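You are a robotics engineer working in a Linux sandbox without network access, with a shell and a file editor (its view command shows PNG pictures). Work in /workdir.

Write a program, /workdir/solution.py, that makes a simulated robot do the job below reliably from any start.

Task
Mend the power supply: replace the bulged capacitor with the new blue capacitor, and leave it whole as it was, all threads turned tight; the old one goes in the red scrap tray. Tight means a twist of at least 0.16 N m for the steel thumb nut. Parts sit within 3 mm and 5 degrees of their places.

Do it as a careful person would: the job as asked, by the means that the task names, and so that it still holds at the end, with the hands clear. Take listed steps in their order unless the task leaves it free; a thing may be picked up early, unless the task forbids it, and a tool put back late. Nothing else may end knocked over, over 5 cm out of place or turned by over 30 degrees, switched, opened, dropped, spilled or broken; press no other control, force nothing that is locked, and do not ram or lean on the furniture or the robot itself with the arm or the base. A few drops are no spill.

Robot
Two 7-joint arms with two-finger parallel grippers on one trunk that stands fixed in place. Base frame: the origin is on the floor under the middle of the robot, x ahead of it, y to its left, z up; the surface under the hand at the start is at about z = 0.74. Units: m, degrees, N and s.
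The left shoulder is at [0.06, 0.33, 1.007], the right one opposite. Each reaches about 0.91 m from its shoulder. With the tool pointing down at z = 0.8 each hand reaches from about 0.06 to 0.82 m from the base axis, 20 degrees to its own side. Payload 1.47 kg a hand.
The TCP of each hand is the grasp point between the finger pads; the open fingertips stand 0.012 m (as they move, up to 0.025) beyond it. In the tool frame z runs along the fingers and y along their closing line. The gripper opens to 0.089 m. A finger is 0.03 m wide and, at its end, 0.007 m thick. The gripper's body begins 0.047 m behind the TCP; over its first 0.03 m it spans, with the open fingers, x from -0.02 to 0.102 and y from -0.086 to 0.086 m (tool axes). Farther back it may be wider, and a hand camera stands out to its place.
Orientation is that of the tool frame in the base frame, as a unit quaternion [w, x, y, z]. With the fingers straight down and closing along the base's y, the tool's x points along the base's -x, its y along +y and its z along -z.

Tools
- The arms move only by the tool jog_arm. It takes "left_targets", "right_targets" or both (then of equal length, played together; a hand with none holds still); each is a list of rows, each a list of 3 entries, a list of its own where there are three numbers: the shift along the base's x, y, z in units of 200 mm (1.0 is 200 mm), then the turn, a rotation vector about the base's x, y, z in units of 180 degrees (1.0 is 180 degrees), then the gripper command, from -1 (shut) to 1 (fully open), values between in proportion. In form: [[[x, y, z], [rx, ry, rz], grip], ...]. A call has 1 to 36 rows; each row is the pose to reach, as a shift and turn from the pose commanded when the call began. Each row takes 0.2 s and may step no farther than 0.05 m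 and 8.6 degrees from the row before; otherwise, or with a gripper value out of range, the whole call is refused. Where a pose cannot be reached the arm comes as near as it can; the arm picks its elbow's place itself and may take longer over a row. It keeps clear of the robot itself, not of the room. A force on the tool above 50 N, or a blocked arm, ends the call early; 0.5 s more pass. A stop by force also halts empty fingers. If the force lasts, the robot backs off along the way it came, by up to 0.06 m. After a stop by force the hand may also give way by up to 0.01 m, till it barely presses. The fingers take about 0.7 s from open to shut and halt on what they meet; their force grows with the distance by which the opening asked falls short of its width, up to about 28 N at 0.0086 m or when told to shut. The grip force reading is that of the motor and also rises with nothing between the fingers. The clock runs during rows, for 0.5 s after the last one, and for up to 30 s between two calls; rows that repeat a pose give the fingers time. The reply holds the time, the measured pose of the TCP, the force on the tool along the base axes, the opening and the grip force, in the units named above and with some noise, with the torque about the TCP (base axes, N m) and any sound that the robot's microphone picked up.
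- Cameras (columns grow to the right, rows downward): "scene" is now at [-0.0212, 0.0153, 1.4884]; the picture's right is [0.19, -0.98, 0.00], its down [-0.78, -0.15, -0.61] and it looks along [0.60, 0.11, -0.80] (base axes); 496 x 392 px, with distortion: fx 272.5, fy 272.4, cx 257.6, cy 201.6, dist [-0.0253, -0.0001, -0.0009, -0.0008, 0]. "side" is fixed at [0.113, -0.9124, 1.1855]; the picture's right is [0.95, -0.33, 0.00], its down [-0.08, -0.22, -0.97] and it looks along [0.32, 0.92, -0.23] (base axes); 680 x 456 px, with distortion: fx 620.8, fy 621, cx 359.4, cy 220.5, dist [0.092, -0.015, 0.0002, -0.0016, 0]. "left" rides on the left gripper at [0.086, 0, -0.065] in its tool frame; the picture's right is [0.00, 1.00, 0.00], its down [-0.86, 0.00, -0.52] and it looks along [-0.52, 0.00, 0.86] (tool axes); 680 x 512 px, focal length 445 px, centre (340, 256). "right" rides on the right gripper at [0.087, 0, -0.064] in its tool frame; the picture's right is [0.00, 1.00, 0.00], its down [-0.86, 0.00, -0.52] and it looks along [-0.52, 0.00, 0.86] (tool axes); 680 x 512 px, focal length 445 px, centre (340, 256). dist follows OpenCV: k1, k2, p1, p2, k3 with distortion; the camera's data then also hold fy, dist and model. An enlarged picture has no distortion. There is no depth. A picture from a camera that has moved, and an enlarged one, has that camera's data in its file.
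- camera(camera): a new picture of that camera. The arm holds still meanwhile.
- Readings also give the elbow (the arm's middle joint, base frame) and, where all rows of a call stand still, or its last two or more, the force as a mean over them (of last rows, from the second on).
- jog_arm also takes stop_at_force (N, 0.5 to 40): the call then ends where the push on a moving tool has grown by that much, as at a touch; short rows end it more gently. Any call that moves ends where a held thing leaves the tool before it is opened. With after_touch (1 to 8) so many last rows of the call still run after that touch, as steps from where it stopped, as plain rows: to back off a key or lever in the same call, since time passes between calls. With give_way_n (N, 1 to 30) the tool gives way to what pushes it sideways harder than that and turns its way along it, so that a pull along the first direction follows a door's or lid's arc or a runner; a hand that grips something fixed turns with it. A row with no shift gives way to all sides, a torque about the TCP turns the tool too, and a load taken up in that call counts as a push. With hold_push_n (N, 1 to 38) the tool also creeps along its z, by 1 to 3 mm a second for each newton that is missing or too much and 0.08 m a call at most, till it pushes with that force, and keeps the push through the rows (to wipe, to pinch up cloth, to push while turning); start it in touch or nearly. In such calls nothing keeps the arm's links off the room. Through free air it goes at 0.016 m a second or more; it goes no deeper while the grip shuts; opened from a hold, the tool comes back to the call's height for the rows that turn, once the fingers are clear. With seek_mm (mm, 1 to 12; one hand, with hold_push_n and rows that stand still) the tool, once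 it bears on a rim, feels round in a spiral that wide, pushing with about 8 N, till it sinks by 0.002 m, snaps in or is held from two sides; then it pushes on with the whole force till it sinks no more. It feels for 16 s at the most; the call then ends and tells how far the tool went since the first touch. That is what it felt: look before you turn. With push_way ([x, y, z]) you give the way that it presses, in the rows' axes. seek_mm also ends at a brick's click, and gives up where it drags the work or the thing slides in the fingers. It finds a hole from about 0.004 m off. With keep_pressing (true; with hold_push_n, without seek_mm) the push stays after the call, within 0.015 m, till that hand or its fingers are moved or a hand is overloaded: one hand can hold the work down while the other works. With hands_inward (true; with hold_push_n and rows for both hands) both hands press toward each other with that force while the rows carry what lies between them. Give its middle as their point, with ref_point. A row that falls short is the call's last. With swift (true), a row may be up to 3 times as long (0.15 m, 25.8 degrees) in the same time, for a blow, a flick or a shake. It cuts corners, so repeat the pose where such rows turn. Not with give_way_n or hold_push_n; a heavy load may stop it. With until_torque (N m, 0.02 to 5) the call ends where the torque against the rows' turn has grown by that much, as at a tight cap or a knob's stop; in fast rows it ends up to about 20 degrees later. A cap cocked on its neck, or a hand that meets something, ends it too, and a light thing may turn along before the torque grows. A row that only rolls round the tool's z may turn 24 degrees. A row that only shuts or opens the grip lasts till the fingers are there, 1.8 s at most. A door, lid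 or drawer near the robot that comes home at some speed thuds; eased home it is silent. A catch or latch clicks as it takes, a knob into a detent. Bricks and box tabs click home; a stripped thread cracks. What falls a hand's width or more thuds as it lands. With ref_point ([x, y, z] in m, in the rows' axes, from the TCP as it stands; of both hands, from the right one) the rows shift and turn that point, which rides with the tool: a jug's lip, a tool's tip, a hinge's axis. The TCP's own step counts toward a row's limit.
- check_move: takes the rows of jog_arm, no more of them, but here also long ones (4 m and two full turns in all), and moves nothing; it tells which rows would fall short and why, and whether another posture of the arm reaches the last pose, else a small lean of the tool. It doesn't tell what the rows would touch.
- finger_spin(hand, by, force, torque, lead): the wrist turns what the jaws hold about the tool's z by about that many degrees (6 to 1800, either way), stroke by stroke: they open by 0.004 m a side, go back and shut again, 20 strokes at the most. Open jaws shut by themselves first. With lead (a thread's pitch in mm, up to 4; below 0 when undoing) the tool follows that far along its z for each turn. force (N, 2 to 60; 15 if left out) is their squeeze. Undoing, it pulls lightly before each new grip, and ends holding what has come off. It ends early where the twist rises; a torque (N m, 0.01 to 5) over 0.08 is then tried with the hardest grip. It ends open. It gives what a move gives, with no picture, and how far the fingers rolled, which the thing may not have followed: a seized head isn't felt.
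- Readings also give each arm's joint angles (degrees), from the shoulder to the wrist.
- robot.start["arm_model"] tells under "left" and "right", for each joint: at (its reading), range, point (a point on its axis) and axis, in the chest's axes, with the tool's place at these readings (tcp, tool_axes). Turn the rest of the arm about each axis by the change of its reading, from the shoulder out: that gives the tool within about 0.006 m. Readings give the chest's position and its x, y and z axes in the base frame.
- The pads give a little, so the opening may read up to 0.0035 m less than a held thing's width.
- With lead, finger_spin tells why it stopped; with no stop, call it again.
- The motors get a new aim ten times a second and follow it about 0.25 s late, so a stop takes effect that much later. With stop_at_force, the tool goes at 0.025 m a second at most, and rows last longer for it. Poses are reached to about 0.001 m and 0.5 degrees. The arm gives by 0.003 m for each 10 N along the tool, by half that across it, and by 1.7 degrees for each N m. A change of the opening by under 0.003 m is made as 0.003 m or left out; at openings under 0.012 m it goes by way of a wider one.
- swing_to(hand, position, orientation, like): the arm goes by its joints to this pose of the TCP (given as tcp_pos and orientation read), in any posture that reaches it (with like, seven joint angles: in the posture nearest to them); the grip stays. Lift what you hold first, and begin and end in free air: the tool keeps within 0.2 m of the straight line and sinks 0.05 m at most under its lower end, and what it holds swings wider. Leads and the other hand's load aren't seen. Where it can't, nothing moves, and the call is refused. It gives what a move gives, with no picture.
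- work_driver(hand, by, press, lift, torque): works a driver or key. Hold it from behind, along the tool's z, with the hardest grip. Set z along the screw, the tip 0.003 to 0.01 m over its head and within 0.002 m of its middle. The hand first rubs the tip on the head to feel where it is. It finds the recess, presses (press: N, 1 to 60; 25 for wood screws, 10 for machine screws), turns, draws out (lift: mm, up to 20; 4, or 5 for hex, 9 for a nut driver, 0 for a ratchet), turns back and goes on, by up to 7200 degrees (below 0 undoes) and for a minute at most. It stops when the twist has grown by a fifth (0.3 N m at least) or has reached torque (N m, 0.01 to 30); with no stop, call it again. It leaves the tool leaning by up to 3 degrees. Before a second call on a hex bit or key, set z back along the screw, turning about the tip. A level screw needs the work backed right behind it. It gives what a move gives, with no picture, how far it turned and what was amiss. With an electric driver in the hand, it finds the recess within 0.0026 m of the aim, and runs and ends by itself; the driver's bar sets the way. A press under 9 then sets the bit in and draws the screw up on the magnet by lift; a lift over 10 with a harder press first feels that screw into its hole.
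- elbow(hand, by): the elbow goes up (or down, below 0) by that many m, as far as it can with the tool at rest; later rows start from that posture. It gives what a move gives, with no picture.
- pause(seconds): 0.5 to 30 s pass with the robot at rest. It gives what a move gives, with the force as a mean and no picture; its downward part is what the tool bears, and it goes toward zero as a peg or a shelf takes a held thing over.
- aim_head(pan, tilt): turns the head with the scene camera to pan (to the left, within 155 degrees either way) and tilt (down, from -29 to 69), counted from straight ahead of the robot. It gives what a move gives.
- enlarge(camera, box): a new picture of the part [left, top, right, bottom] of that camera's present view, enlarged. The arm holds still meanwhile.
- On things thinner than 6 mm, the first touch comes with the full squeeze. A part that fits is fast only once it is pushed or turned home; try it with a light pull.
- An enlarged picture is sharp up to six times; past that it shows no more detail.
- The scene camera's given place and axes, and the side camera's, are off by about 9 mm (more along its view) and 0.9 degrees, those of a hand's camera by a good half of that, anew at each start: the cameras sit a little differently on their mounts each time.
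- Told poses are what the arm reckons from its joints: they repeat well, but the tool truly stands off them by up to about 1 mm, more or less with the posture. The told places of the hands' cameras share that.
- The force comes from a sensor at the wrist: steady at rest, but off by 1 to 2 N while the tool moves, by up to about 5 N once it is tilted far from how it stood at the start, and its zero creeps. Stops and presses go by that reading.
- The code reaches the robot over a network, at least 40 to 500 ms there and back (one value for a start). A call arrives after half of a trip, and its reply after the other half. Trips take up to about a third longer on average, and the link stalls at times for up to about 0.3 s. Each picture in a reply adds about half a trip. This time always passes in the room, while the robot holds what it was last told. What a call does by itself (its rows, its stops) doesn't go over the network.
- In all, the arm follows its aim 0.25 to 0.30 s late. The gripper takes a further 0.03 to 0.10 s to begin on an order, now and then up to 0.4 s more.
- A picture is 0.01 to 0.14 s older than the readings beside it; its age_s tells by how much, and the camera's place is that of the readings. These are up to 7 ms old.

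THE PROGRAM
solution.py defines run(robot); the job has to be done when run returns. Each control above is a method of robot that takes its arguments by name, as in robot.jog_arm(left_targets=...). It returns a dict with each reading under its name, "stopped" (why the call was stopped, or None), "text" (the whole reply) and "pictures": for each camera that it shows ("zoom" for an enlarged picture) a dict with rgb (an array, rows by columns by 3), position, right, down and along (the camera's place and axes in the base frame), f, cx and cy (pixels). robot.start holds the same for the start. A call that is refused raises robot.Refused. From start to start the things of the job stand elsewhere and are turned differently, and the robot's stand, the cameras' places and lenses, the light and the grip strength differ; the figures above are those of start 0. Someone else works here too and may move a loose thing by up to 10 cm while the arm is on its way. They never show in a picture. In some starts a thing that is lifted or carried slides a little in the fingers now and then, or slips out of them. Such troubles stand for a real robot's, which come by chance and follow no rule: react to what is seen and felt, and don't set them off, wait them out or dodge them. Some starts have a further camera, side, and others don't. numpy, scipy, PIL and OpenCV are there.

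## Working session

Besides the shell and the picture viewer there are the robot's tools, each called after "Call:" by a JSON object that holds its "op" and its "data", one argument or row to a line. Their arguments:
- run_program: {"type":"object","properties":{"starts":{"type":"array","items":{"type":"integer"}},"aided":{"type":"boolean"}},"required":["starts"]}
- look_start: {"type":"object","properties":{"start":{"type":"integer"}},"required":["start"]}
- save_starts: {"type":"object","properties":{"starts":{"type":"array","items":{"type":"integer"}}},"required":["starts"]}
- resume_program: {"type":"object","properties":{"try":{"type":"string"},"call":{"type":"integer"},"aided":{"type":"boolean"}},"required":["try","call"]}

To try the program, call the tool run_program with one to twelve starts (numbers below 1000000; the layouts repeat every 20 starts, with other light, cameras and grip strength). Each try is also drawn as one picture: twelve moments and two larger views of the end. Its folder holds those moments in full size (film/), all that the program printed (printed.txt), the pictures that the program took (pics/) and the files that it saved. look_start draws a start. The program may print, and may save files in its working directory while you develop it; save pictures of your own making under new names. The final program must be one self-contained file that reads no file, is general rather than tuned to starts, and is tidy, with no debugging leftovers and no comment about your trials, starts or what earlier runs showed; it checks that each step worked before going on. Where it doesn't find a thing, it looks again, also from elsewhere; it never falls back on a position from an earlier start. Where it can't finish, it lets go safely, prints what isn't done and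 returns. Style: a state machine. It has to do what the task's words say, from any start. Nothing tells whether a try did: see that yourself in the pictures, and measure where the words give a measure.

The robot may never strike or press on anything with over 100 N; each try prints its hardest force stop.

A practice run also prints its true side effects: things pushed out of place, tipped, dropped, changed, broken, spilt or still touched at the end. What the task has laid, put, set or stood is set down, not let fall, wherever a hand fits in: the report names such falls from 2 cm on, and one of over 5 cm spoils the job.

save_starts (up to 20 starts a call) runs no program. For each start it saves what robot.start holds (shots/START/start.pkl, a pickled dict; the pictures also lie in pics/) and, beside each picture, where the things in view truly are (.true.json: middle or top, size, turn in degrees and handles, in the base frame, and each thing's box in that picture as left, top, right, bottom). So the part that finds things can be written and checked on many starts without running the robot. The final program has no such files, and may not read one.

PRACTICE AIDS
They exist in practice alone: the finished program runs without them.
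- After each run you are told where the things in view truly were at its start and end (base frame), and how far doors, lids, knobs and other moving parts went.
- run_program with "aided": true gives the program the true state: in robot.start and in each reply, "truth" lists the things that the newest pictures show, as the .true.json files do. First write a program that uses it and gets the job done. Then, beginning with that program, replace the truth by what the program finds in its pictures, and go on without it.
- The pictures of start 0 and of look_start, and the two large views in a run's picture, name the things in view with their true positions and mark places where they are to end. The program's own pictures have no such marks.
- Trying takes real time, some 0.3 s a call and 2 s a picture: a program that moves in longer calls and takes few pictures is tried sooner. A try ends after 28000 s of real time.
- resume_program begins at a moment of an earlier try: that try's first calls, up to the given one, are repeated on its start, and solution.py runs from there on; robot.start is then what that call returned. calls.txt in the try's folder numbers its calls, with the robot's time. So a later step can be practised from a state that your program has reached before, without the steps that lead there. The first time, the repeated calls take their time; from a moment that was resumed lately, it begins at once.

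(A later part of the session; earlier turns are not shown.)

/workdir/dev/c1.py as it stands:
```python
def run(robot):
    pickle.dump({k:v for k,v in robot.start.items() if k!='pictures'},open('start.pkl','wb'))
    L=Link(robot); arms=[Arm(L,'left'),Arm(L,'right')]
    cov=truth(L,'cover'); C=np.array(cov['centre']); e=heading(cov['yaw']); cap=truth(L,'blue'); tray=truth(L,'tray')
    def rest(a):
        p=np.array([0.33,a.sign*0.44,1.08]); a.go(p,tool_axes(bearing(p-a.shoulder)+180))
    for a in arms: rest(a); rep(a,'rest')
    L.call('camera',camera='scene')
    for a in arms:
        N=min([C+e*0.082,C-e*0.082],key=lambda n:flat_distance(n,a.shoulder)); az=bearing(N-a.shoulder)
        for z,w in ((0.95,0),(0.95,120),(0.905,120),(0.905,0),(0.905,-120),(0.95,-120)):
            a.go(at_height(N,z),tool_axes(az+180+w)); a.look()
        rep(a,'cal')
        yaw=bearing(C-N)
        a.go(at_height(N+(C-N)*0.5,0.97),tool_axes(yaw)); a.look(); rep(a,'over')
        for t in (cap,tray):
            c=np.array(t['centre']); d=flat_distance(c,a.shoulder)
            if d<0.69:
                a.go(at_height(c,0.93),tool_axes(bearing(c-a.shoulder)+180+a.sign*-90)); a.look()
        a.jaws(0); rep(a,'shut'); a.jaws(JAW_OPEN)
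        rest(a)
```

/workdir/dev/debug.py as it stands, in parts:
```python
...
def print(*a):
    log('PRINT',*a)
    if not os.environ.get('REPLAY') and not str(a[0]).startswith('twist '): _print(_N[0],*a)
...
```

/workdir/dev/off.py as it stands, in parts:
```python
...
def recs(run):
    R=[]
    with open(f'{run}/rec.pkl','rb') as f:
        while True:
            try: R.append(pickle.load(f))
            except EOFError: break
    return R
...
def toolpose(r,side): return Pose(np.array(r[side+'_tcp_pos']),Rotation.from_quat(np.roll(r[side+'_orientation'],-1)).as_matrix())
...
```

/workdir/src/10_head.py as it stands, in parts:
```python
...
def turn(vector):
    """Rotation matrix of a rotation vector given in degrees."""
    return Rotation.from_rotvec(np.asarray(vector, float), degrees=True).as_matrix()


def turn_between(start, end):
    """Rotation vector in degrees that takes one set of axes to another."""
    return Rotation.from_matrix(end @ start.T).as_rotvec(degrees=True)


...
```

View /workdir/runs/015_start1/film.png

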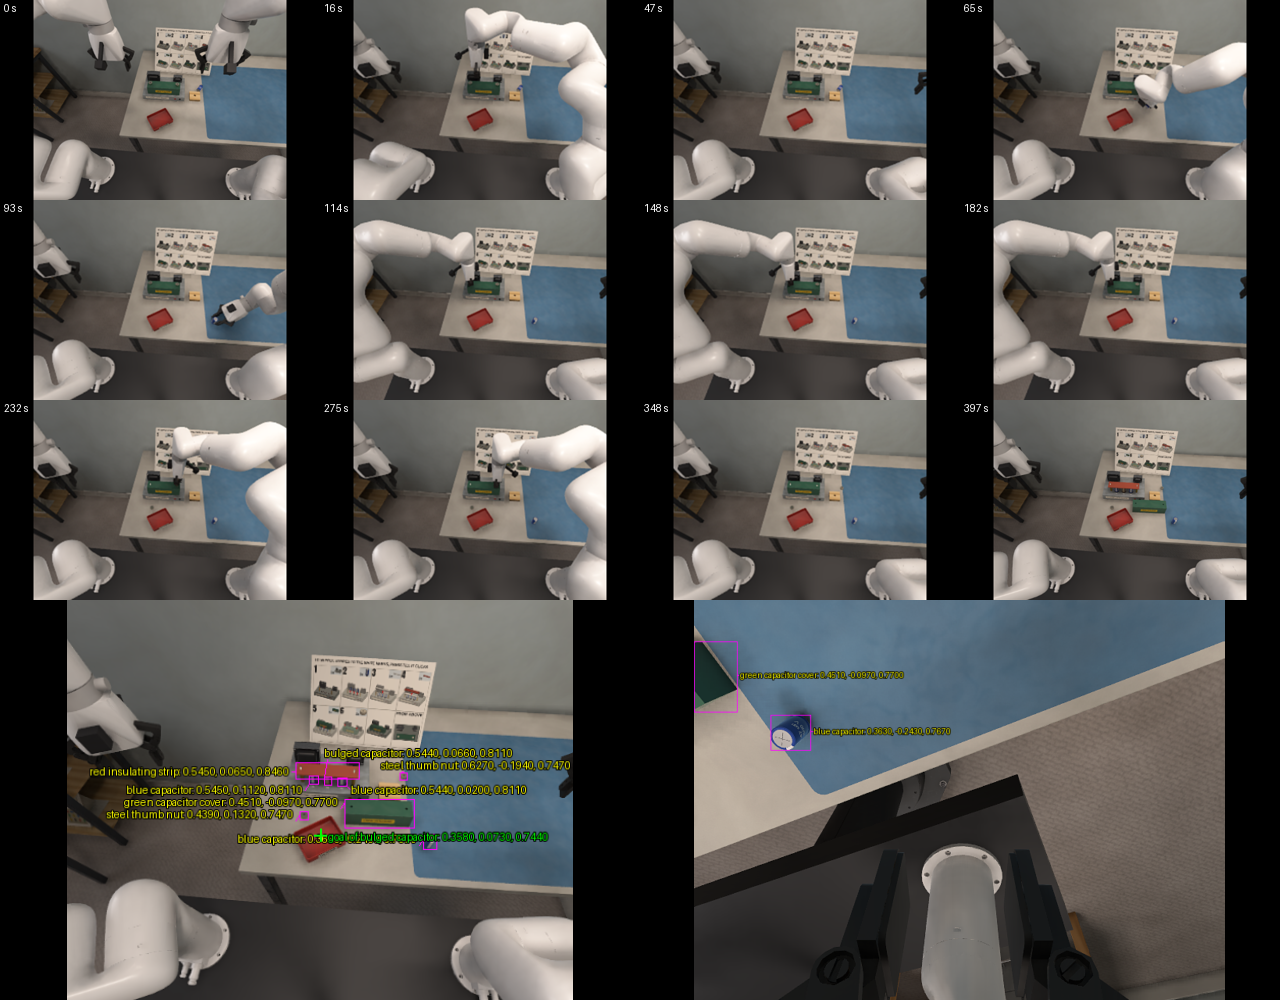

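```bash
cd /workdir && cut -c1-200 runs/015_start1/log.txt | sed -n '111,125p;145,165p;205,275p'
```

```text
     fit NUT pic59 [0.5464 0.1468 0.8655] yaw=-90.01 sup=0.78 seen=1.00 ok=True
     fit NUT pic59 [0.5459 0.147  0.865 ] yaw=-90.01 sup=0.77 seen=1.00 ok=True
  60 t=103.3 l n=8 d=[0.7 1.6 0. ] r=130.0 {'swift': True} p=[0.546  0.1475 0.9082] y=28.9 l=[ 0.2 -0.2] F=[0.0, -0.2, 0.1] Tz=-0.01 w=0.0356 g=0.1 J7=-94 J4=107 
  61 t=106.4 l n=10 d=[  0.    0.  -30.2] r=0.0 {'stop_at_force': 3.0} p=[0.5463 0.1475 0.8773] y=29.2 l=[ 0.3 -0.1] F=[-0.4, -0.1, -0.1] Tz=-0.01 w=0.0356 g=0.0 J7=-93 J4=109 
  62 t=107.3 l n=1 d=[-0.4 -0.5  0.7] r=0.3  p=[0.545  0.1477 0.8785] y=29.2 l=[-0.3 -0.2] F=[0.0, 0.0, -0.1] Tz=-0.01 w=0.0356 g=0.1 J7=-93 J4=109 
  63 t=108.1 l n=1 d=[ 0.9 -0.7 -0.5] r=0.4  p=[0.5464 0.1464 0.8785] y=29.8 l=[0.2 0.4] F=[0.2, 0.0, -0.3] Tz=0.0 w=0.0356 g=0.0 J7=-93 J4=108 
  64 t=108.9 l n=1 d=[-0.5  0.6 -0.5] r=0.7  p=[0.5458 0.148  0.8772] y=29.2 l=[-0.2 -0.2] F=[-0.3, 0.0, 0.0] Tz=-0.01 w=0.0356 g=0.0 J7=-93 J4=109 
  65 t=109.8 l n=1 d=[ 0.1 -1.   0.8] r=0.3  p=[0.5462 0.1468 0.8784] y=29.3 l=[-0.3 -0.2] F=[-0.1, -0.3, 0.0] Tz=-0.01 w=0.0356 g=0.0 J7=-93 J4=109 
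  66 t=114.0 l n=17 d=[-0.5 -0.1  2.5] r=260.0  p=[0.5452 0.1468 0.8788] y=-70.8 l=[0.1 0.1] F=[0.2, 2.2, -5.0] Tz=0.03 w=0.0241 g=27.8 J7=144 J4=113 
  67 t=118.6 l n=14 d=[ 1.  -0.5  0. ] r=259.9 {'swift': True} p=[0.5472 0.1455 0.881 ] y=29.3 l=[ 0.1 -0.1] F=[-0.4, 0.2, -0.4] Tz=-0.01 w=0.036 g=0.0 J7=-92 J4=108 
  68 t=119.5 l n=1 d=[-1.3  1.5 -2.3] r=0.2  p=[0.5451 0.1472 0.879 ] y=29.5 l=[ 0.1 -0.1] F=[-0.2, 0.2, 0.1] Tz=0.0 w=0.036 g=0.0 J7=-92 J4=109 
  69 t=120.3 l n=1 d=[ 0.8 -0.2 -0.3] r=0.3  p=[0.5463 0.1472 0.8781] y=29.4 l=[-0.3 -0.1] F=[-0.2, 0.2, -0.2] Tz=-0.01 w=0.036 g=0.1 J7=-92 J4=109 
  70 t=121.2 l n=1 d=[-0.4 -0.2  0.6] r=0.4  p=[0.5456 0.1467 0.8789] y=29.0 l=[0.1 0.4] F=[0.1, -0.4, -0.2] Tz=0.0 w=0.036 g=0.2 J7=-92 J4=108 
  71 t=122.0 l n=1 d=[ 0.3  0.3 -0.2] r=0.6  p=[0.5464 0.1471 0.8789] y=29.5 l=[ 0.1 -0.1] F=[-0.2, -0.3, -0.2] Tz=0.0 w=0.036 g=0.0 J7=-92 J4=109 
  72 t=126.2 l n=17 d=[-0.4 -0.6  2.5] r=260.0  p=[0.5457 0.1465 0.8797] y=-70.3 l=[-0.2  0.1] F=[0.3, -0.5, -3.0] Tz=0.02 w=0.0231 g=28.1 J7=144 J4=113 
  92 t=170.9 l n=9 d=[0. 0. 8.] r=0.0 {'stop_at_force': 4} p=[0.5451 0.1462 0.883 ] y=-70.6 l=[ 0.  -0.2] F=[-1.9, -0.6, -0.2] Tz=-0.01 w=0.0237 g=28.2 J7=145 J4=112 STOP stopped in row 4 (left hand):
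  93 t=172.6 l n=9 d=[0. 0. 8.] r=0.0 {'stop_at_force': 4} p=[0.5451 0.1462 0.883 ] y=-70.6 l=[ 0.  -0.2] F=[-2.1, -0.4, 0.1] Tz=-0.02 w=0.0237 g=27.4 J7=145 J4=112 STOP stopped in row 5 (left hand): 
  94 t=176.4 l n=15 d=[1.7 0.1 0. ] r=260.0 {'swift': True} p=[0.5477 0.146  0.8829] y=29.2 l=[-0.   0.1] F=[0.2, 0.2, -0.3] Tz=0.01 w=0.0356 g=0.0 J7=-92 J4=108 
  95 t=177.2 l n=1 d=[-1.8  1.  -0.5] r=0.2  p=[0.5457 0.1475 0.883 ] y=29.5 l=[-0.   0.1] F=[-0.1, 0.1, -0.2] Tz=0.0 w=0.0356 g=0.1 J7=-91 J4=108 
  96 t=178.1 l n=1 d=[ 0.2 -0.5 -0.6] r=0.2  p=[0.5458 0.1472 0.882 ] y=29.5 l=[0.1 0.1] F=[-0.2, 0.0, 0.3] Tz=0.0 w=0.0356 g=0.0 J7=-91 J4=108 
  97 t=182.3 l n=17 d=[ 0.4 -0.2  2.5] r=260.0  p=[0.5454 0.1468 0.8824] y=-70.6 l=[-0.1 -0.1] F=[-2.5, -0.6, -5.0] Tz=0.02 w=0.0241 g=27.8 J7=145 J4=112 
  98 t=186.6 l n=15 d=[ 0.8 -0.3  0. ] r=260.0 {'swift': True} p=[0.5479 0.147  0.8846] y=29.0 l=[ 0.1 -0.2] F=[0.0, -0.2, 0.4] Tz=0.0 w=0.0356 g=0.1 J7=-92 J4=108 
  99 t=187.4 l n=1 d=[-2.  -0.  -1.5] r=0.4  p=[0.545  0.1461 0.8832] y=29.7 l=[0.1 0.4] F=[-0.2, -0.4, -0.3] Tz=-0.01 w=0.0356 g=0.1 J7=-91 J4=108 
  100 t=188.2 l n=1 d=[ 0.9  0.9 -0.1] r=0.5  p=[0.5461 0.1472 0.8833] y=29.3 l=[ 0.1 -0.2] F=[-0.3, -0.2, -0.2] Tz=0.0 w=0.0356 g=0.0 J7=-91 J4=108 
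  101 t=192.5 l n=17 d=[ 0.  -0.4  2.5] r=260.0  p=[0.5457 0.1462 0.884 ] y=-70.6 l=[-0.4  0.2] F=[-3.0, -0.2, -1.5] Tz=0.01 w=0.0231 g=28.1 J7=145 J4=112 
  102 t=193.9 l n=9 d=[0. 0. 8.] r=0.0 {'stop_at_force': 4} p=[0.5457 0.1463 0.884 ] y=-70.8 l=[-0.4  0.2] F=[-1.8, -0.1, -1.1] Tz=0.02 w=0.0231 g=28.4 J7=145 J4=112 STOP stopped in row 4 (left hand):
  103 t=195.6 l n=9 d=[0. 0. 8.] r=0.0 {'stop_at_force': 4} p=[0.5457 0.1463 0.884 ] y=-70.9 l=[-0.4  0.2] F=[-1.8, 0.0, -1.1] Tz=0.01 w=0.0231 g=27.8 J7=145 J4=112 STOP stopped in row 5 (left hand): 
  104 t=199.2 l n=14 d=[0.9 0.6 0. ] r=259.8 {'swift': True} p=[0.5472 0.1479 0.8836] y=29.4 l=[ 0.1 -0.3] F=[-0.2, -0.2, -0.3] Tz=0.01 w=0.0352 g=0.1 J7=-91 J4=108 
  105 t=200.0 l n=1 d=[-1.3 -0.9  0.2] r=0.4  p=[0.5457 0.147  0.8837] y=29.4 l=[0.1 0.1] F=[0.0, -0.2, -0.1] Tz=0.0 w=0.0352 g=0.1 J7=-91 J4=108 
  106 t=204.4 l n=17 d=[0.3 0.2 2.5] r=260.0  p=[0.5463 0.1467 0.8865] y=-70.5 l=[0.1 0.1] F=[0.1, -0.2, -0.6] Tz=0.01 w=0.0237 g=27.6 J7=146 J4=112 
  107 t=206.9 l n=9 d=[0. 0. 8.] r=0.0 {'stop_at_force': 4} p=[0.5458 0.1463 0.895 ] y=-70.6 l=[0.1 0.1] F=[-0.1, -0.3, -0.5] Tz=0.0 w=0.0237 g=27.4 J7=145 J4=111 
== park left thumb nut (call 107, t=207)
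  108 t=214.6 l n=33 d=[-107.2  -14.7 -103. ] r=199.4  p=[0.4386 0.1319 0.7915] y=89.8 l=[0.  0.2] F=[-0.4, -0.1, -0.9] Tz=0.0 w=0.0237 g=27.8 J7=-20 J4=132 
  109 t=217.7 l n=13 d=[  0.    0.  -30.5] r=0.0 {'stop_at_force': 3.0} p=[0.4393 0.1322 0.7669] y=89.8 l=[0.  0.2] F=[-0.2, -0.1, -0.2] Tz=0.0 w=0.0237 g=27.9 J7=-18 J4=132 STOP stopped in row 10 (le
  110 t=218.8 l n=1 d=[0. 0. 0.] r=0.0  p=[0.4392 0.1322 0.7669] y=89.8 l=[0.  0.2] F=[-0.3, -0.3, -0.1] Tz=0.0 w=0.0296 g=0.0 J7=-18 J4=132 
  111 t=219.8 l n=1 d=[0. 0. 0.] r=0.0  p=[0.4393 0.1322 0.7669] y=89.8 l=[0.  0.2] F=[-0.4, -0.2, -0.2] Tz=0.0 w=0.0376 g=0.0 J7=-18 J4=132 
  148 t=315.0 r n=17 d=[0.4 0.5 2.5] r=260.0  p=[ 0.5452 -0.0168  0.884 ] y=-16.8 l=[-0.2  0.1] F=[-0.5, -3.3, -0.7] Tz=-0.01 w=0.0241 g=27.7 J7=-121 J4=97 
  149 t=316.5 r n=9 d=[0. 0. 8.] r=0.0 {'stop_at_force': 4} p=[ 0.5453 -0.0168  0.884 ] y=-16.6 l=[-0.3  0.2] F=[-0.7, -2.5, 0.4] Tz=0.01 w=0.0241 g=27.7 J7=-121 J4=97 STOP stopped in row 5 (right han
  150 t=318.2 r n=9 d=[0. 0. 8.] r=0.0 {'stop_at_force': 4} p=[ 0.5453 -0.0168  0.884 ] y=-16.6 l=[-0.2  0.1] F=[-0.8, -2.8, 0.4] Tz=0.02 w=0.0241 g=28.2 J7=-121 J4=97 STOP stopped in row 5 (right han
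  151 t=322.0 r n=15 d=[-0.1  2.   0. ] r=260.5 {'swift': True} p=[ 0.5446 -0.0131  0.8842] y=82.5 l=[-0.  -0.2] F=[-0.3, -0.1, 0.6] Tz=0.0 w=0.036 g=0.2 J7=126 J4=97 
  152 t=322.8 r n=1 d=[-0.2 -2.7 -0.4] r=0.5  p=[ 0.5445 -0.0158  0.8837] y=83.0 l=[0.1 0.1] F=[-0.2, 0.1, 0.7] Tz=0.0 w=0.036 g=0.1 J7=126 J4=98 
  153 t=327.2 r n=17 d=[-0.  -0.1  2.5] r=260.0  p=[ 0.5442 -0.0151  0.8865] y=-16.9 l=[ 0. -0.] F=[0.0, -0.1, 0.3] Tz=0.01 w=0.0231 g=27.7 J7=-121 J4=97 
  154 t=329.7 r n=9 d=[0. 0. 8.] r=0.0 {'stop_at_force': 4} p=[ 0.5442 -0.0161  0.8947] y=-17.1 l=[ 0. -0.] F=[0.1, 0.0, 0.5] Tz=0.0 w=0.0231 g=28.1 J7=-121 J4=97 
== park right thumb nut (call 154, t=330)
  155 t=337.6 r n=34 d=[  81.9 -178.  -102.7] r=207.9  p=[ 0.6266 -0.1936  0.7917] y=135.2 l=[-0.1  0. ] F=[0.0, -0.2, 0.7] Tz=0.0 w=0.0231 g=27.9 J7=55 J4=100 
  156 t=340.8 r n=13 d=[  0.    0.  -30.7] r=0.0 {'stop_at_force': 3.0} p=[ 0.6266 -0.1936  0.7667] y=135.2 l=[-0.1  0. ] F=[-0.1, 0.0, 0.9] Tz=0.01 w=0.0231 g=27.8 J7=55 J4=100 STOP stopped in row 10
  157 t=341.8 r n=1 d=[0. 0. 0.] r=0.0  p=[ 0.6266 -0.1936  0.7667] y=135.2 l=[-0.1  0. ] F=[-0.3, 0.0, 0.9] Tz=0.01 w=0.0283 g=0.1 J7=55 J4=100 
  158 t=342.8 r n=1 d=[0. 0. 0.] r=0.0  p=[ 0.6266 -0.1936  0.7667] y=135.2 l=[-0.1  0. ] F=[-0.2, 0.0, 0.8] Tz=0.01 w=0.0372 g=0.1 J7=55 J4=100 
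  159 t=344.5 r n=5 d=[ 0.   0.1 52. ] r=0.0  p=[ 0.6261 -0.1941  0.8189] y=135.2 l=[-0.1  0. ] F=[-0.1, 0.0, 0.5] Tz=0.0 w=0.0372 g=0.1 J7=56 J4=100 
== lift_off cover (call 159, t=344)
  160 t=347.6 r n=12 d=[-296.1 -245.7  258.2] r=22.6 {'swift': True} p=[ 0.3295 -0.4392  1.0765] y=157.5 l=[ 0.2 -0.2] F=[0.2, 0.2, 0.8] Tz=0.02 w=0.0372 g=0.1 J7=14 J4=131 
  161 t=350.6 l n=12 d=[ 216.6 -382.9 -176.5] r=112.5 {'swift': True} p=[0.5454 0.0561 0.9006] y=89.8 l=[0.1 0.1] F=[-0.1, -0.7, 0.1] Tz=0.0 w=0.0705 g=0.1 J7=-32 J4=99 
  162 camera {'camera': 'left'}
     fit COVER pic162 [0.5455 0.0656 0.851 ] yaw=-90.24 sup=0.90 seen=0.73 ok=True
  163 t=351.7 l n=1 d=[0.  1.5 0. ] r=0.1  p=[0.5461 0.0579 0.9008] y=90.0 l=[-0.1 -0.1] F=[0.1, -0.6, -0.2] Tz=-0.01 w=0.0705 g=0.1 J7=-32 J4=99 
  164 t=352.6 l n=1 d=[-0.7 -0.3 -0.2] r=0.3  p=[0.5449 0.0578 0.9001] y=90.0 l=[-0.1 -0.1] F=[0.1, -0.5, -0.3] Tz=0.0 w=0.0705 g=0.1 J7=-32 J4=100 
  165 t=353.4 l n=1 d=[ 0.5 -0.2  0.5] r=0.3  p=[0.5449 0.0578 0.9002] y=89.5 l=[-0.1 -0.1] F=[0.0, -0.4, -0.3] Tz=0.0 w=0.0705 g=0.1 J7=-33 J4=100 
  166 t=354.2 l n=1 d=[ 0.5 -0.2  0.4] r=0.3  p=[0.546  0.0578 0.9016] y=89.5 l=[-0.1 -0.1] F=[-0.3, -0.6, -0.1] Tz=0.0 w=0.0705 g=0.1 J7=-33 J4=99 
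  167 t=358.2 l n=11 d=[  0.    0.  -50.9] r=0.0 {'stop_at_force': 3.0} p=[0.5456 0.0571 0.8504] y=89.5 l=[ 0.3 -0. ] F=[0.4, -0.4, 0.1] Tz=0.01 w=0.0705 g=0.1 J7=-30 J4=102 
  168 t=359.7 l n=1 d=[0. 0. 0.] r=0.0  p=[0.5454 0.057  0.8505] y=89.5 l=[ 0.3 -0. ] F=[0.4, -0.3, 0.0] Tz=-0.01 w=0.056 g=27.7 J7=-30 J4=102 
  169 t=362.4 l n=10 d=[ 0.  0. 77.] r=0.0  p=[0.5455 0.0579 0.9272] y=89.5 l=[ 0.3 -0. ] F=[-0.2, -0.5, -1.7] Tz=0.0 w=0.056 g=27.2 J7=-33 J4=97 
== park cover (call 169, t=362)
  170 t=364.7 l n=14 d=[-107.  -173.  -102.7] r=0.2  p=[ 0.4444 -0.1056  0.9445] y=89.9 l=[0.3 0.2] F=[0.0, -0.4, -1.6] Tz=0.01 w=0.056 g=27.7 J7=-8 J4=86  left hand out of reach, approached as far as
PRINT park: the left arm fell short of its goal
== recover cover (call 170, t=365)
  171 t=365.8 l n=2 d=[ 0.  0. 20.] r=0.0  p=[ 0.4473 -0.1032  0.9558] y=90.4 l=[0.1 0.1] F=[-0.2, -0.7, -1.5] Tz=0.0 w=0.056 g=27.9 J7=-10 J4=86  left hand out of reach, approached as far as the arm 
== park cover (call 171, t=366)
  172 t=368.2 l n=4 d=[  -8.8  -49.4 -131.3] r=0.7  p=[ 0.4477 -0.1051  0.9496] y=90.3 l=[0.2 0. ] F=[0.0, -0.5, -1.5] Tz=-0.01 w=0.056 g=27.6 J7=-9 J4=86  left hand out of reach, approached as far as
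PRINT park: the left arm fell short of its goal
== recover cover (call 172, t=368)
  173 t=369.2 l n=2 d=[ 0.  0. 20.] r=0.0  p=[ 0.45   -0.1034  0.961 ] y=90.9 l=[-0.4  0.1] F=[0.2, -0.3, -1.9] Tz=-0.01 w=0.056 g=27.8 J7=-10 J4=85  left hand out of reach, approached as far as the a
== park cover (call 173, t=369)
  174 t=371.7 l n=4 d=[ -11.5  -49.2 -136.5] r=1.4  p=[ 0.4498 -0.1045  0.9552] y=90.9 l=[-0.4  0.1] F=[0.0, -0.6, -1.9] Tz=0.0 w=0.056 g=27.6 J7=-9 J4=86  left hand out of reach, approached as far as
PRINT park: the left arm fell short of its goal
== recover cover (call 174, t=372)
  175 t=372.9 l n=2 d=[ 0.  0. 20.] r=0.0  p=[ 0.4499 -0.1028  0.9749] y=90.9 l=[-0.4  0.1] F=[-0.3, -0.6, -1.6] Tz=0.0 w=0.056 g=27.7 J7=-10 J4=84 
== park cover (call 175, t=373)
  176 t=375.3 l n=4 d=[ -11.4  -49.8 -150.4] r=1.4  p=[ 0.4499 -0.1028  0.9747] y=90.9 l=[-0.4  0.1] F=[-0.3, -0.7, -1.5] Tz=0.0 w=0.056 g=27.4 J7=-10 J4=84  left hand out of reach, approached as far 
PRINT park: the left arm fell short of its goal
== recover cover (call 176, t=375)
  177 t=376.2 l n=2 d=[ 0.  0. 20.] r=0.0  p=[ 0.4507 -0.1026  0.9818] y=90.9 l=[-1. -0.] F=[0.2, -0.6, -1.7] Tz=0.0 w=0.056 g=27.3 J7=-11 J4=83  left hand out of reach, approached as far as the arm c
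== park cover (call 177, t=376)
  178 t=378.6 l n=5 d=[ -12.2  -50.  -157.3] r=1.7  p=[ 0.4506 -0.1038  0.9753] y=91.3 l=[-0.9 -0.6] F=[0.0, -0.3, -1.9] Tz=0.0 w=0.056 g=28.6 J7=-10 J4=84  left hand out of reach, approached as far a
PRINT park: the left arm fell short of its goal
== give_up cover (call 178, t=379)
  179 t=386.6 l n=20 d=[   0.     0.  -235.3] r=0.0 {'stop_at_force': 3.0} p=[ 0.45   -0.104   0.8022] y=91.3 l=[-0.9 -0.6] F=[-0.1, -0.7, -1.9] Tz=0.01 w=0.056 g=27.6 J7=-4 J4=96 STOP stopped in row 
  180 t=387.6 l n=11 d=[  0.    0.  -62.2] r=0.0 {'stop_at_force': 3.0} p=[ 0.4505 -0.1041  0.801 ] y=91.3 l=[-0.9 -0.6] F=[0.1, -0.7, -1.9] Tz=0.0 w=0.056 g=27.3 J7=-4 J4=96 STOP stopped in row 1 (le
  181 t=388.7 l n=1 d=[0. 0. 0.] r=0.0  p=[ 0.4506 -0.1043  0.8014] y=91.3 l=[-0.9 -0.6] F=[0.1, -0.7, -0.1] Tz=0.01 w=0.0616 g=0.1 J7=-4 J4=96 
  182 t=389.9 l n=1 d=[0. 0. 0.] r=0.0  p=[ 0.4504 -0.1042  0.8013] y=91.3 l=[-0.9 -0.3] F=[-0.2, -0.1, 0.0] Tz=0.0 w=0.0705 g=0.0 J7=-4 J4=96 
  183 t=391.5 l n=5 d=[-0.1  0.5 52. ] r=0.0  p=[ 0.4504 -0.1034  0.8532] y=91.3 l=[-1.  -0.3] F=[-0.5, -0.9, -0.2] Tz=-0.01 w=0.0705 g=0.1 J7=-6 J4=95 
  184 t=392.6 l n=1 d=[0. 0. 0.] r=0.0  p=[ 0.4505 -0.1034  0.8534] y=91.3 l=[-1.  -0.3] F=[-0.4, -0.9, -0.4] Tz=-0.01 w=0.0884 g=0.0 J7=-6 J4=94 
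  185 t=397.2 l n=16 d=[-120.5  543.6  223.7] r=110.9 {'swift': True} p=[0.3308 0.4394 1.0768] y=-158.1 l=[ 0.1 -0.1] F=[-0.2, -0.7, -0.1] Tz=0.0 w=0.0884 g=0.1 J7=51 J4=126 
PRINT Not done: the new capacitor is not in its place; the cover is not in its place; the left thumb nut is not in its place; the right thumb nut is not in its place; the left thumb nut is not known t
```

```bash
cd /workdir && cat > dev/t6.py <<'E'
exec(open('/workdir/dev/off.py').read())
R=recs('runs/015_start1')
for i in (169,170,172,176,179):
    n,kw,r=R[i-1]; print(i,r['left_tcp_pos'],r['left_joint angles'],r['left_elbow'])
print(R[169][2]['text'][:700])
s=pickle.load(open('runs/015_start1/start.pkl','rb')); m=s['arm_model']['left']; print(m)
# noise
E_=[];last={}
for i,(n,kw,r) in enumerate(R):
    if n!='jog_arm': continue
    h='left' if 'left_targets' in kw else 'right'; T=toolpose(r,h); row=kw[h+'_targets'][-1]
    if h in last and not r['stopped'] and 'out of reach' not in r['text'] and abs(r[h+'_force'][2])<1.2 and last[h][1]:
        d=np.array(row[0])*200; e=(T.pos-last[h][0].pos)*1000-d
        a=turn_between(turn(np.array(row[1])*180)@last[h][0].axes,T.axes)
        E_.append((i+1,h[0],np.linalg.norm(d),np.linalg.norm(row[1])*180,e,a,kw.get('swift',False)))
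    last[h]=(T,not r['stopped'] and 'out of reach' not in r['text'] and abs(r[h+'_force'][2])<1.2)
for lo,hi in((0,.01),(.01,1.5),(1.5,4),(4,60),(60,999)):
  for h in 'lr':
    S=[x for x in E_ if lo<=x[2]<hi and x[3]<30 and x[1]==h]
    if S: print(lo,hi,h,len(S),np.sqrt(np.mean([x[4]**2 for x in S],0)),np.sqrt(np.mean([x[5]**2 for x in S],0)))
P=[(a[4],b[4]) for a,b in zip(E_,E_[1:]) if b[0]==a[0]+1 and a[2]>0.01 and b[2]>0.01 and a[3]<30 and b[3]<30]
A=np.array([p[0] for p in P]).ravel();B=np.array([p[1] for p in P]).ravel(); print(len(P),np.corrcoef(A,B)[0,1])
E
python3 dev/t6.py
```

```text
169 [0.5455, 0.0579, 0.9272] [153.1, -43.5, -104.9, 96.9, -43.8, 75.1, -33.4] [0.2721, 0.3809, 1.2098]
170 [0.4444, -0.1056, 0.9445] [175.6, -60.7, -91.1, 86.4, -60.6, 91.1, -8.2] [0.3191, 0.297, 1.1489]
172 [0.4477, -0.1051, 0.9496] [175.6, -58.2, -93.2, 86.0, -58.0, 89.5, -9.2] [0.314, 0.2969, 1.1588]
176 [0.4499, -0.1028, 0.9747] [175.7, -55.6, -92.9, 83.7, -55.4, 90.7, -10.3] [0.307, 0.2959, 1.1699]
179 [0.45, -0.104, 0.8022] [174.8, -66.0, -105.0, 96.1, -67.2, 72.8, -4.2] [0.3369, 0.304, 1.1139]
t: 364.7
left_tcp_pos: [0.4444, -0.1056, 0.9445]
left_orientation: [0.001, -0.707, 0.708, 0.003]
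left_force: [0.0, -0.4, -1.6]
left_wrist_torque: [0.02, -0.01, 0.01]
left_gripper_width: 0.056
left_gripper_force: 27.7
left_joint angles: [175.6, -60.7, -91.1, 86.4, -60.6, 91.1, -8.2]
left_elbow: [0.3191, 0.297, 1.1489]
left hand out of reach, approached as far as the arm can: row 8 (row 8: joint 1 at its end (1 is at the shoulder); short by 0.013 m and 0.0 degrees)
right_tcp_pos: [0.3302, -0.4396, 1.0763]
right_orientation: [-0.003, 0.981, -0.195, 0.0]
right_force: [-0.2, -0.2, 0.5]
right_wrist_torque: [0.02, -0.04, 0.0]
right_gripper_width: 0.0372
right_gripper_force: 0.2
right_joint angles: 
{'at': [84.65, -42.41, -44.47, 115.3, -28.51, 96.8, -134.92], 'range': [[-175.0, 175.0], [-116.0, 118.0], [-175.0, 175.0], [-3.0, 181.0], [-175.0, 175.0], [-95.0, 178.0], [-175.0, 175.0]], 'point': [[0.06, 0.33, 0.0], [0.06, 0.33, 0.0], [0.0416, 0.5267, 0.2163], [0.0808, 0.5026, 0.2416], [0.3415, 0.2939, 0.3502], [0.3415, 0.2939, 0.3502], [0.3954, 0.2402, 0.2533]], 'axis': [[0.0, 0.0, -1.0], [0.9956, 0.0932, 0.0], [0.0629, -0.6714, -0.7384], [0.6623, 0.5816, -0.4724], [-0.7019, 0.7022, -0.1195], [0.7071, 0.7071, 0.0017], [-0.002, -0.0004, 1.0]], 'slides': [False, False, False, False, False, False, False], 'tcp': [0.3957, 0.2403, 0.1035], 'tool_axes': [[-1.0, -0.0013, -0.002], [-0.0013, 1.0, 0.0004], [0.002, 0.0004, -1.0]]}
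0 0.01 l 4 [0.1581 0.0707 0.1225] [0.0018 0.162  0.0013]
0 0.01 r 5 [0.0632 0.4472 0.0447] [0. 0. 0.]
0.01 1.5 l 20 [0.5004 0.4907 0.4977] [0.1972 0.1676 0.2321]
0.01 1.5 r 7 [0.4425 0.4162 0.3155] [0.2455 0.2033 0.2145]
1.5 4 l 8 [0.536  0.5586 0.4859] [0.1235 0.1887 0.2342]
1.5 4 r 9 [0.2018 0.4947 0.3971] [0.2108 0.1058 0.2232]
4 60 l 5 [0.3262 0.4965 0.4301] [0.1884 0.0805 0.1652]
4 60 r 10 [0.4803 0.5672 0.2367] [0.1752 0.1473 0.1823]
60 999 r 2 [0.3698 0.4276 0.5099] [0.2836 0.31   0.269 ]
30 -0.4775602950084592
```

```bash
cd /workdir && cat > dev/t7.py <<'E'
exec(open('/workdir/dev/off.py').read())
R=recs(sys.argv[1]); last={}
for i,(n,kw,r) in enumerate(R):
    if n not in('jog_arm','swing_to'): continue
    h=kw.get('hand') or ('left' if 'left_targets' in kw else 'right'); j=np.array(r[h+'_joint angles'])
    if h not in last or np.abs(j-last[h])[:6].max()>12: print(i+1,n[:3],h[0],np.round(r[h+'_tcp_pos'],2),j.round().astype(int),np.round(r[h+'_elbow'],2)); last[h]=j
E
python3 dev/t7.py runs/015_start1; python3 - <<'E'
import pickle
for i in range(20):
    s=pickle.load(open(f'/workdir/shots/{i}/start.pkl','rb')); print(i,[round(x) for x in s['left_joint angles']],[round(x) for x in s['right_joint angles']])
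E
grep -n "swing_to" -r dev/e*.py dev/c1.py | head
```

```text
1 jog l [0.33 0.44 1.08] [ 13 -41 -24 130 -15  88  18] [-0.09  0.39  1.26]
2 jog r [ 0.33 -0.44  1.08] [ -5 -37 -12 131  -7  86   8] [-0.08 -0.33  1.27]
5 jog r [0.53 0.09 0.98] [ 32  34  16  68  -9  78 -45] [ 0.23 -0.21  1.22]
7 jog r [ 0.54 -0.03  0.9 ] [  12   24   24   98  -12   60 -112] [ 0.22 -0.27  1.25]
9 jog r [ 0.52 -0.09  0.91] [ 13  14  16 111  -4  56 -61] [ 0.17 -0.29  1.28]
11 jog r [ 0.55 -0.03  0.9 ] [24 23 10 98 -4 59  2] [ 0.21 -0.26  1.26]
13 jog r [ 0.48 -0.02  0.91] [ 33  13   4 111  -1  56  65] [ 0.16 -0.26  1.28]
15 jog r [ 0.54 -0.02  0.9 ] [ 38  23  -7  98   3  60 118] [ 0.19 -0.23  1.26]
17 jog r [ 0.33 -0.44  1.08] [ 24 -44 -30 130 -20  91  23] [-0.09 -0.42  1.25]
18 jog l [0.54 0.04 0.98] [ 44  18 -15  92   5  70 -62] [0.17 0.24 1.27]
20 jog l [0.54 0.15 0.9 ] [  35   13  -16  112    5   55 -124] [0.16 0.27 1.28]
24 jog l [0.54 0.15 0.9 ] [ 48  15 -29 112   8  56  -6] [0.16 0.26 1.28]
28 jog l [0.54 0.15 0.9 ] [ 60  17 -42 112  14  56 110] [0.15 0.24 1.28]
30 jog l [0.33 0.44 1.08] [ 49 -58 -40 128 -34 101  40] [-0.06  0.52  1.2 ]
31 jog r [ 0.6  -0.18  0.83] [ 32  21  -8 122 -77  34 122] [ 0.19 -0.26  1.26]
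33 jog r [ 0.62 -0.18  0.83] [ 14  24   6 113 -32  34  74] [ 0.22 -0.29  1.25]
40 jog r [ 0.46 -0.1   0.79] [ 32  14   5 132 -38  37 113] [ 0.16 -0.26  1.28]
45 jog r [ 0.44 -0.09  0.83] [ 44  15   6 128 -57  59 136] [ 0.15 -0.24  1.28]
52 jog r [ 0.37 -0.26  0.81] [ 20   5 -32 146  48  64  28] [ 0.14 -0.33  1.3 ]
57 jog r [ 0.33 -0.44  1.08] [ 11 -41 -22 130 -15  88  17] [-0.09 -0.38  1.26]
58 jog l [0.55 0.15 0.91] [ 140  -31 -110  109  -33   64   23] [0.22 0.4  1.25]
60 jog l [0.55 0.15 0.91] [134 -53 -92 107 -55  78 -94] [0.26 0.46 1.18]
66 jog l [0.55 0.15 0.88] [ 157  -22 -132  113  -20   54  144] [0.2  0.35 1.27]
67 jog l [0.55 0.15 0.88] [135 -57 -94 108 -59  77 -92] [0.27 0.47 1.16]
72 jog l [0.55 0.15 0.88] [ 156  -22 -132  113  -19   54  144] [0.2  0.35 1.27]
73 jog l [0.55 0.15 0.88] [134 -57 -93 109 -59  77 -93] [0.27 0.47 1.16]
75 jog l [0.55 0.15 0.88] [ 155  -22 -130  113  -21   54  145] [0.2  0.35 1.27]
76 jog l [0.55 0.15 0.88] [135 -58 -93 108 -60  78 -92] [0.27 0.47 1.16]
81 jog l [0.55 0.15 0.88] [ 155  -22 -130  112  -21   55  145] [0.21 0.35 1.26]
82 jog l [0.55 0.15 0.88] [134 -58 -92 108 -60  78 -92] [0.27 0.47 1.16]
87 jog l [0.55 0.15 0.88] [ 154  -22 -129  112  -21   55  144] [0.21 0.35 1.27]
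88 jog l [0.55 0.15 0.88] [134 -59 -92 108 -60  78 -92] [0.27 0.47 1.16]
91 jog l [0.55 0.15 0.88] [ 154  -22 -129  112  -21   55  145] [0.2  0.35 1.27]
94 jog l [0.55 0.15 0.88] [135 -59 -92 108 -60  79 -92] [0.27 0.47 1.16]
97 jog l [0.55 0.15 0.88] [ 153  -23 -127  112  -22   55  145] [0.21 0.36 1.26]
98 jog l [0.55 0.15 0.88] [135 -59 -92 108 -61  80 -92] [0.28 0.47 1.16]
101 jog l [0.55 0.15 0.88] [ 152  -23 -127  112  -22   56  145] [0.21 0.36 1.27]
104 jog l [0.55 0.15 0.88] [134 -60 -91 108 -61  80 -91] [0.27 0.48 1.16]
106 jog l [0.55 0.15 0.89] [ 152  -23 -127  112  -22   56  146] [0.21 0.36 1.27]
108 jog l [0.44 0.13 0.79] [ 130  -48 -100  132  -61   57  -20] [0.24 0.47 1.19]
113 jog l [0.33 0.44 1.08] [ 46 -57 -39 128 -32  99  39] [-0.07  0.51  1.2 ]
114 jog r [ 0.54 -0.02  0.91] [37 23 -5 96  2 60 -1] [ 0.19 -0.23  1.26]
116 jog r [ 0.54 -0.01  0.91] [ 52  25 -22  96  11  61 123] [ 0.18 -0.21  1.25]
119 jog r [ 0.55 -0.02  0.88] [  17   27   18   98  -10   57 -124] [ 0.22 -0.26  1.25]
120 jog r [ 0.54 -0.01  0.88] [ 52  27 -22  97  12  58 123] [ 0.18 -0.2   1.25]
122 jog r [ 0.55 -0.02  0.88] [  16   27   20   97  -11   58 -124] [ 0.22 -0.26  1.25]
123 jog r [ 0.54 -0.01  0.88] [ 51  27 -21  98  11  58 123] [ 0.19 -0.2   1.25]
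126 jog r [ 0.55 -0.02  0.88] [  15   26   21   98  -11   57 -123] [ 0.22 -0.27  1.25]
127 jog r [ 0.54 -0.01  0.88] [ 50  26 -20  98  11  58 124] [ 0.19 -0.21  1.25]
130 jog r [ 0.55 -0.02  0.88] [  14   27   22   98  -12   58 -123] [ 0.23 -0.27  1.25]
131 jog r [ 0.54 -0.01  0.88] [ 48  26 -17  98   9  58 125] [ 0.19 -0.21  1.25]
133 jog r [ 0.55 -0.02  0.88] [  12   27   24   98  -13   58 -122] [ 0.23 -0.27  1.25]
134 jog r [ 0.54 -0.01  0.88] [ 46  26 -15  98   8  57 126] [ 0.19 -0.21  1.25]
139 jog r [ 0.55 -0.02  0.88] [  11   28   26   97  -14   59 -121] [ 0.23 -0.27  1.25]
142 jog r [ 0.54 -0.01  0.88] [ 45  26 -14  98   7  57 126] [ 0.19 -0.22  1.25]
145 jog r [ 0.55 -0.02  0.88] [  11   28   26   97  -14   58 -121] [ 0.23 -0.27  1.25]
146 jog r [ 0.54 -0.01  0.88] [ 44  26 -13  97   7  58 126] [ 0.19 -0.22  1.25]
148 jog r [ 0.55 -0.02  0.88] [  10   28   27   97  -14   59 -121] [ 0.23 -0.28  1.25]
151 jog r [ 0.54 -0.01  0.88] [ 44  26 -13  97   7  58 126] [ 0.19 -0.22  1.25]
153 jog r [ 0.54 -0.02  0.89] [  10   27   27   97  -14   59 -121] [ 0.23 -0.27  1.25]
155 jog r [ 0.63 -0.19  0.79] [ 19  34  -6 100   5  46  55] [ 0.26 -0.27  1.22]
160 jog r [ 0.33 -0.44  1.08] [  5 -39 -19 131 -11  87  14] [-0.08 -0.36  1.26]
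161 jog l [0.55 0.06 0.9 ] [ 154  -44 -107   99  -45   72  -32] [0.28 0.38 1.2 ]
170 jog l [ 0.44 -0.11  0.94] [176 -61 -91  86 -61  91  -8] [0.32 0.3  1.15]
179 jog l [ 0.45 -0.1   0.8 ] [ 175  -66 -105   96  -67   73   -4] [0.34 0.3  1.11]
185 jog l [0.33 0.44 1.08] [ 63 -69 -41 126 -41 110  51] [-0.02  0.58  1.15]
0 [48, -37, -26, 119, -15, 95, -154] [25, 6, 13, 84, -1, 89, -142]
1 [85, -42, -44, 115, -28, 97, -135] [58, -22, -19, 108, -7, 93, -141]
2 [66, -31, -26, 116, -13, 92, -137] [66, -19, -36, 117, -11, 79, -146]
3 [62, -34, -24, 121, -13, 90, -138] [84, -23, -50, 116, -17, 80, -140]
4 [62, -28, -23, 112, -10, 94, -139] [58, -23, -20, 116, -7, 85, -140]
5 [52, -31, -27, 118, -14, 90, -152] [37, -11, 2, 114, 0, 77, -141]
6 [74, -40, -43, 126, -26, 86, -139] [28, -3, 3, 108, 0, 76, -149]
7 [81, -46, -46, 127, -31, 88, -134] [58, -24, -20, 114, -8, 89, -140]
8 [84, -42, -45, 116, -28, 96, -135] [55, -20, -17, 119, -6, 80, -140]
9 [61, -25, -22, 114, -9, 90, -139] [79, -34, -46, 122, -24, 84, -139]
10 [69, -33, -28, 117, -15, 93, -136] [44, -14, -5, 110, -1, 83, -141]
11 [86, -35, -48, 115, -25, 90, -136] [55, -20, -17, 120, -6, 80, -140]
12 [64, -26, -24, 110, -10, 94, -138] [62, -27, -23, 112, -10, 94, -139]
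13 [63, -37, -24, 117, -14, 97, -138] [56, -18, -17, 110, -5, 87, -140]
14 [80, -52, -42, 123, -32, 99, -134] [29, 7, 10, 85, -2, 88, -141]
15 [63, -26, -24, 119, -10, 85, -138] [58, -22, -20, 114, -7, 87, -140]
16 [64, -33, -24, 116, -13, 95, -138] [59, -25, -21, 119, -9, 85, -140]
17 [-31, -19, 11, 120, 4, 79, 159] [26, 7, 14, 94, -2, 80, -141]
18 [63, -23, -23, 110, -9, 91, -139] [59, -21, -20, 112, -7, 87, -140]
19 [85, -40, -46, 116, -27, 93, -136] [61, -12, -31, 112, -6, 78, -148]
dev/e6.py:8:    b.call('swing_to',hand=h,position=[0.45,-0.323,0.98],orientation=[q[3],q[0],q[1],q[2]],like=[0,0,0,120,0,60,-90]); b.rep(h,'swing')
```

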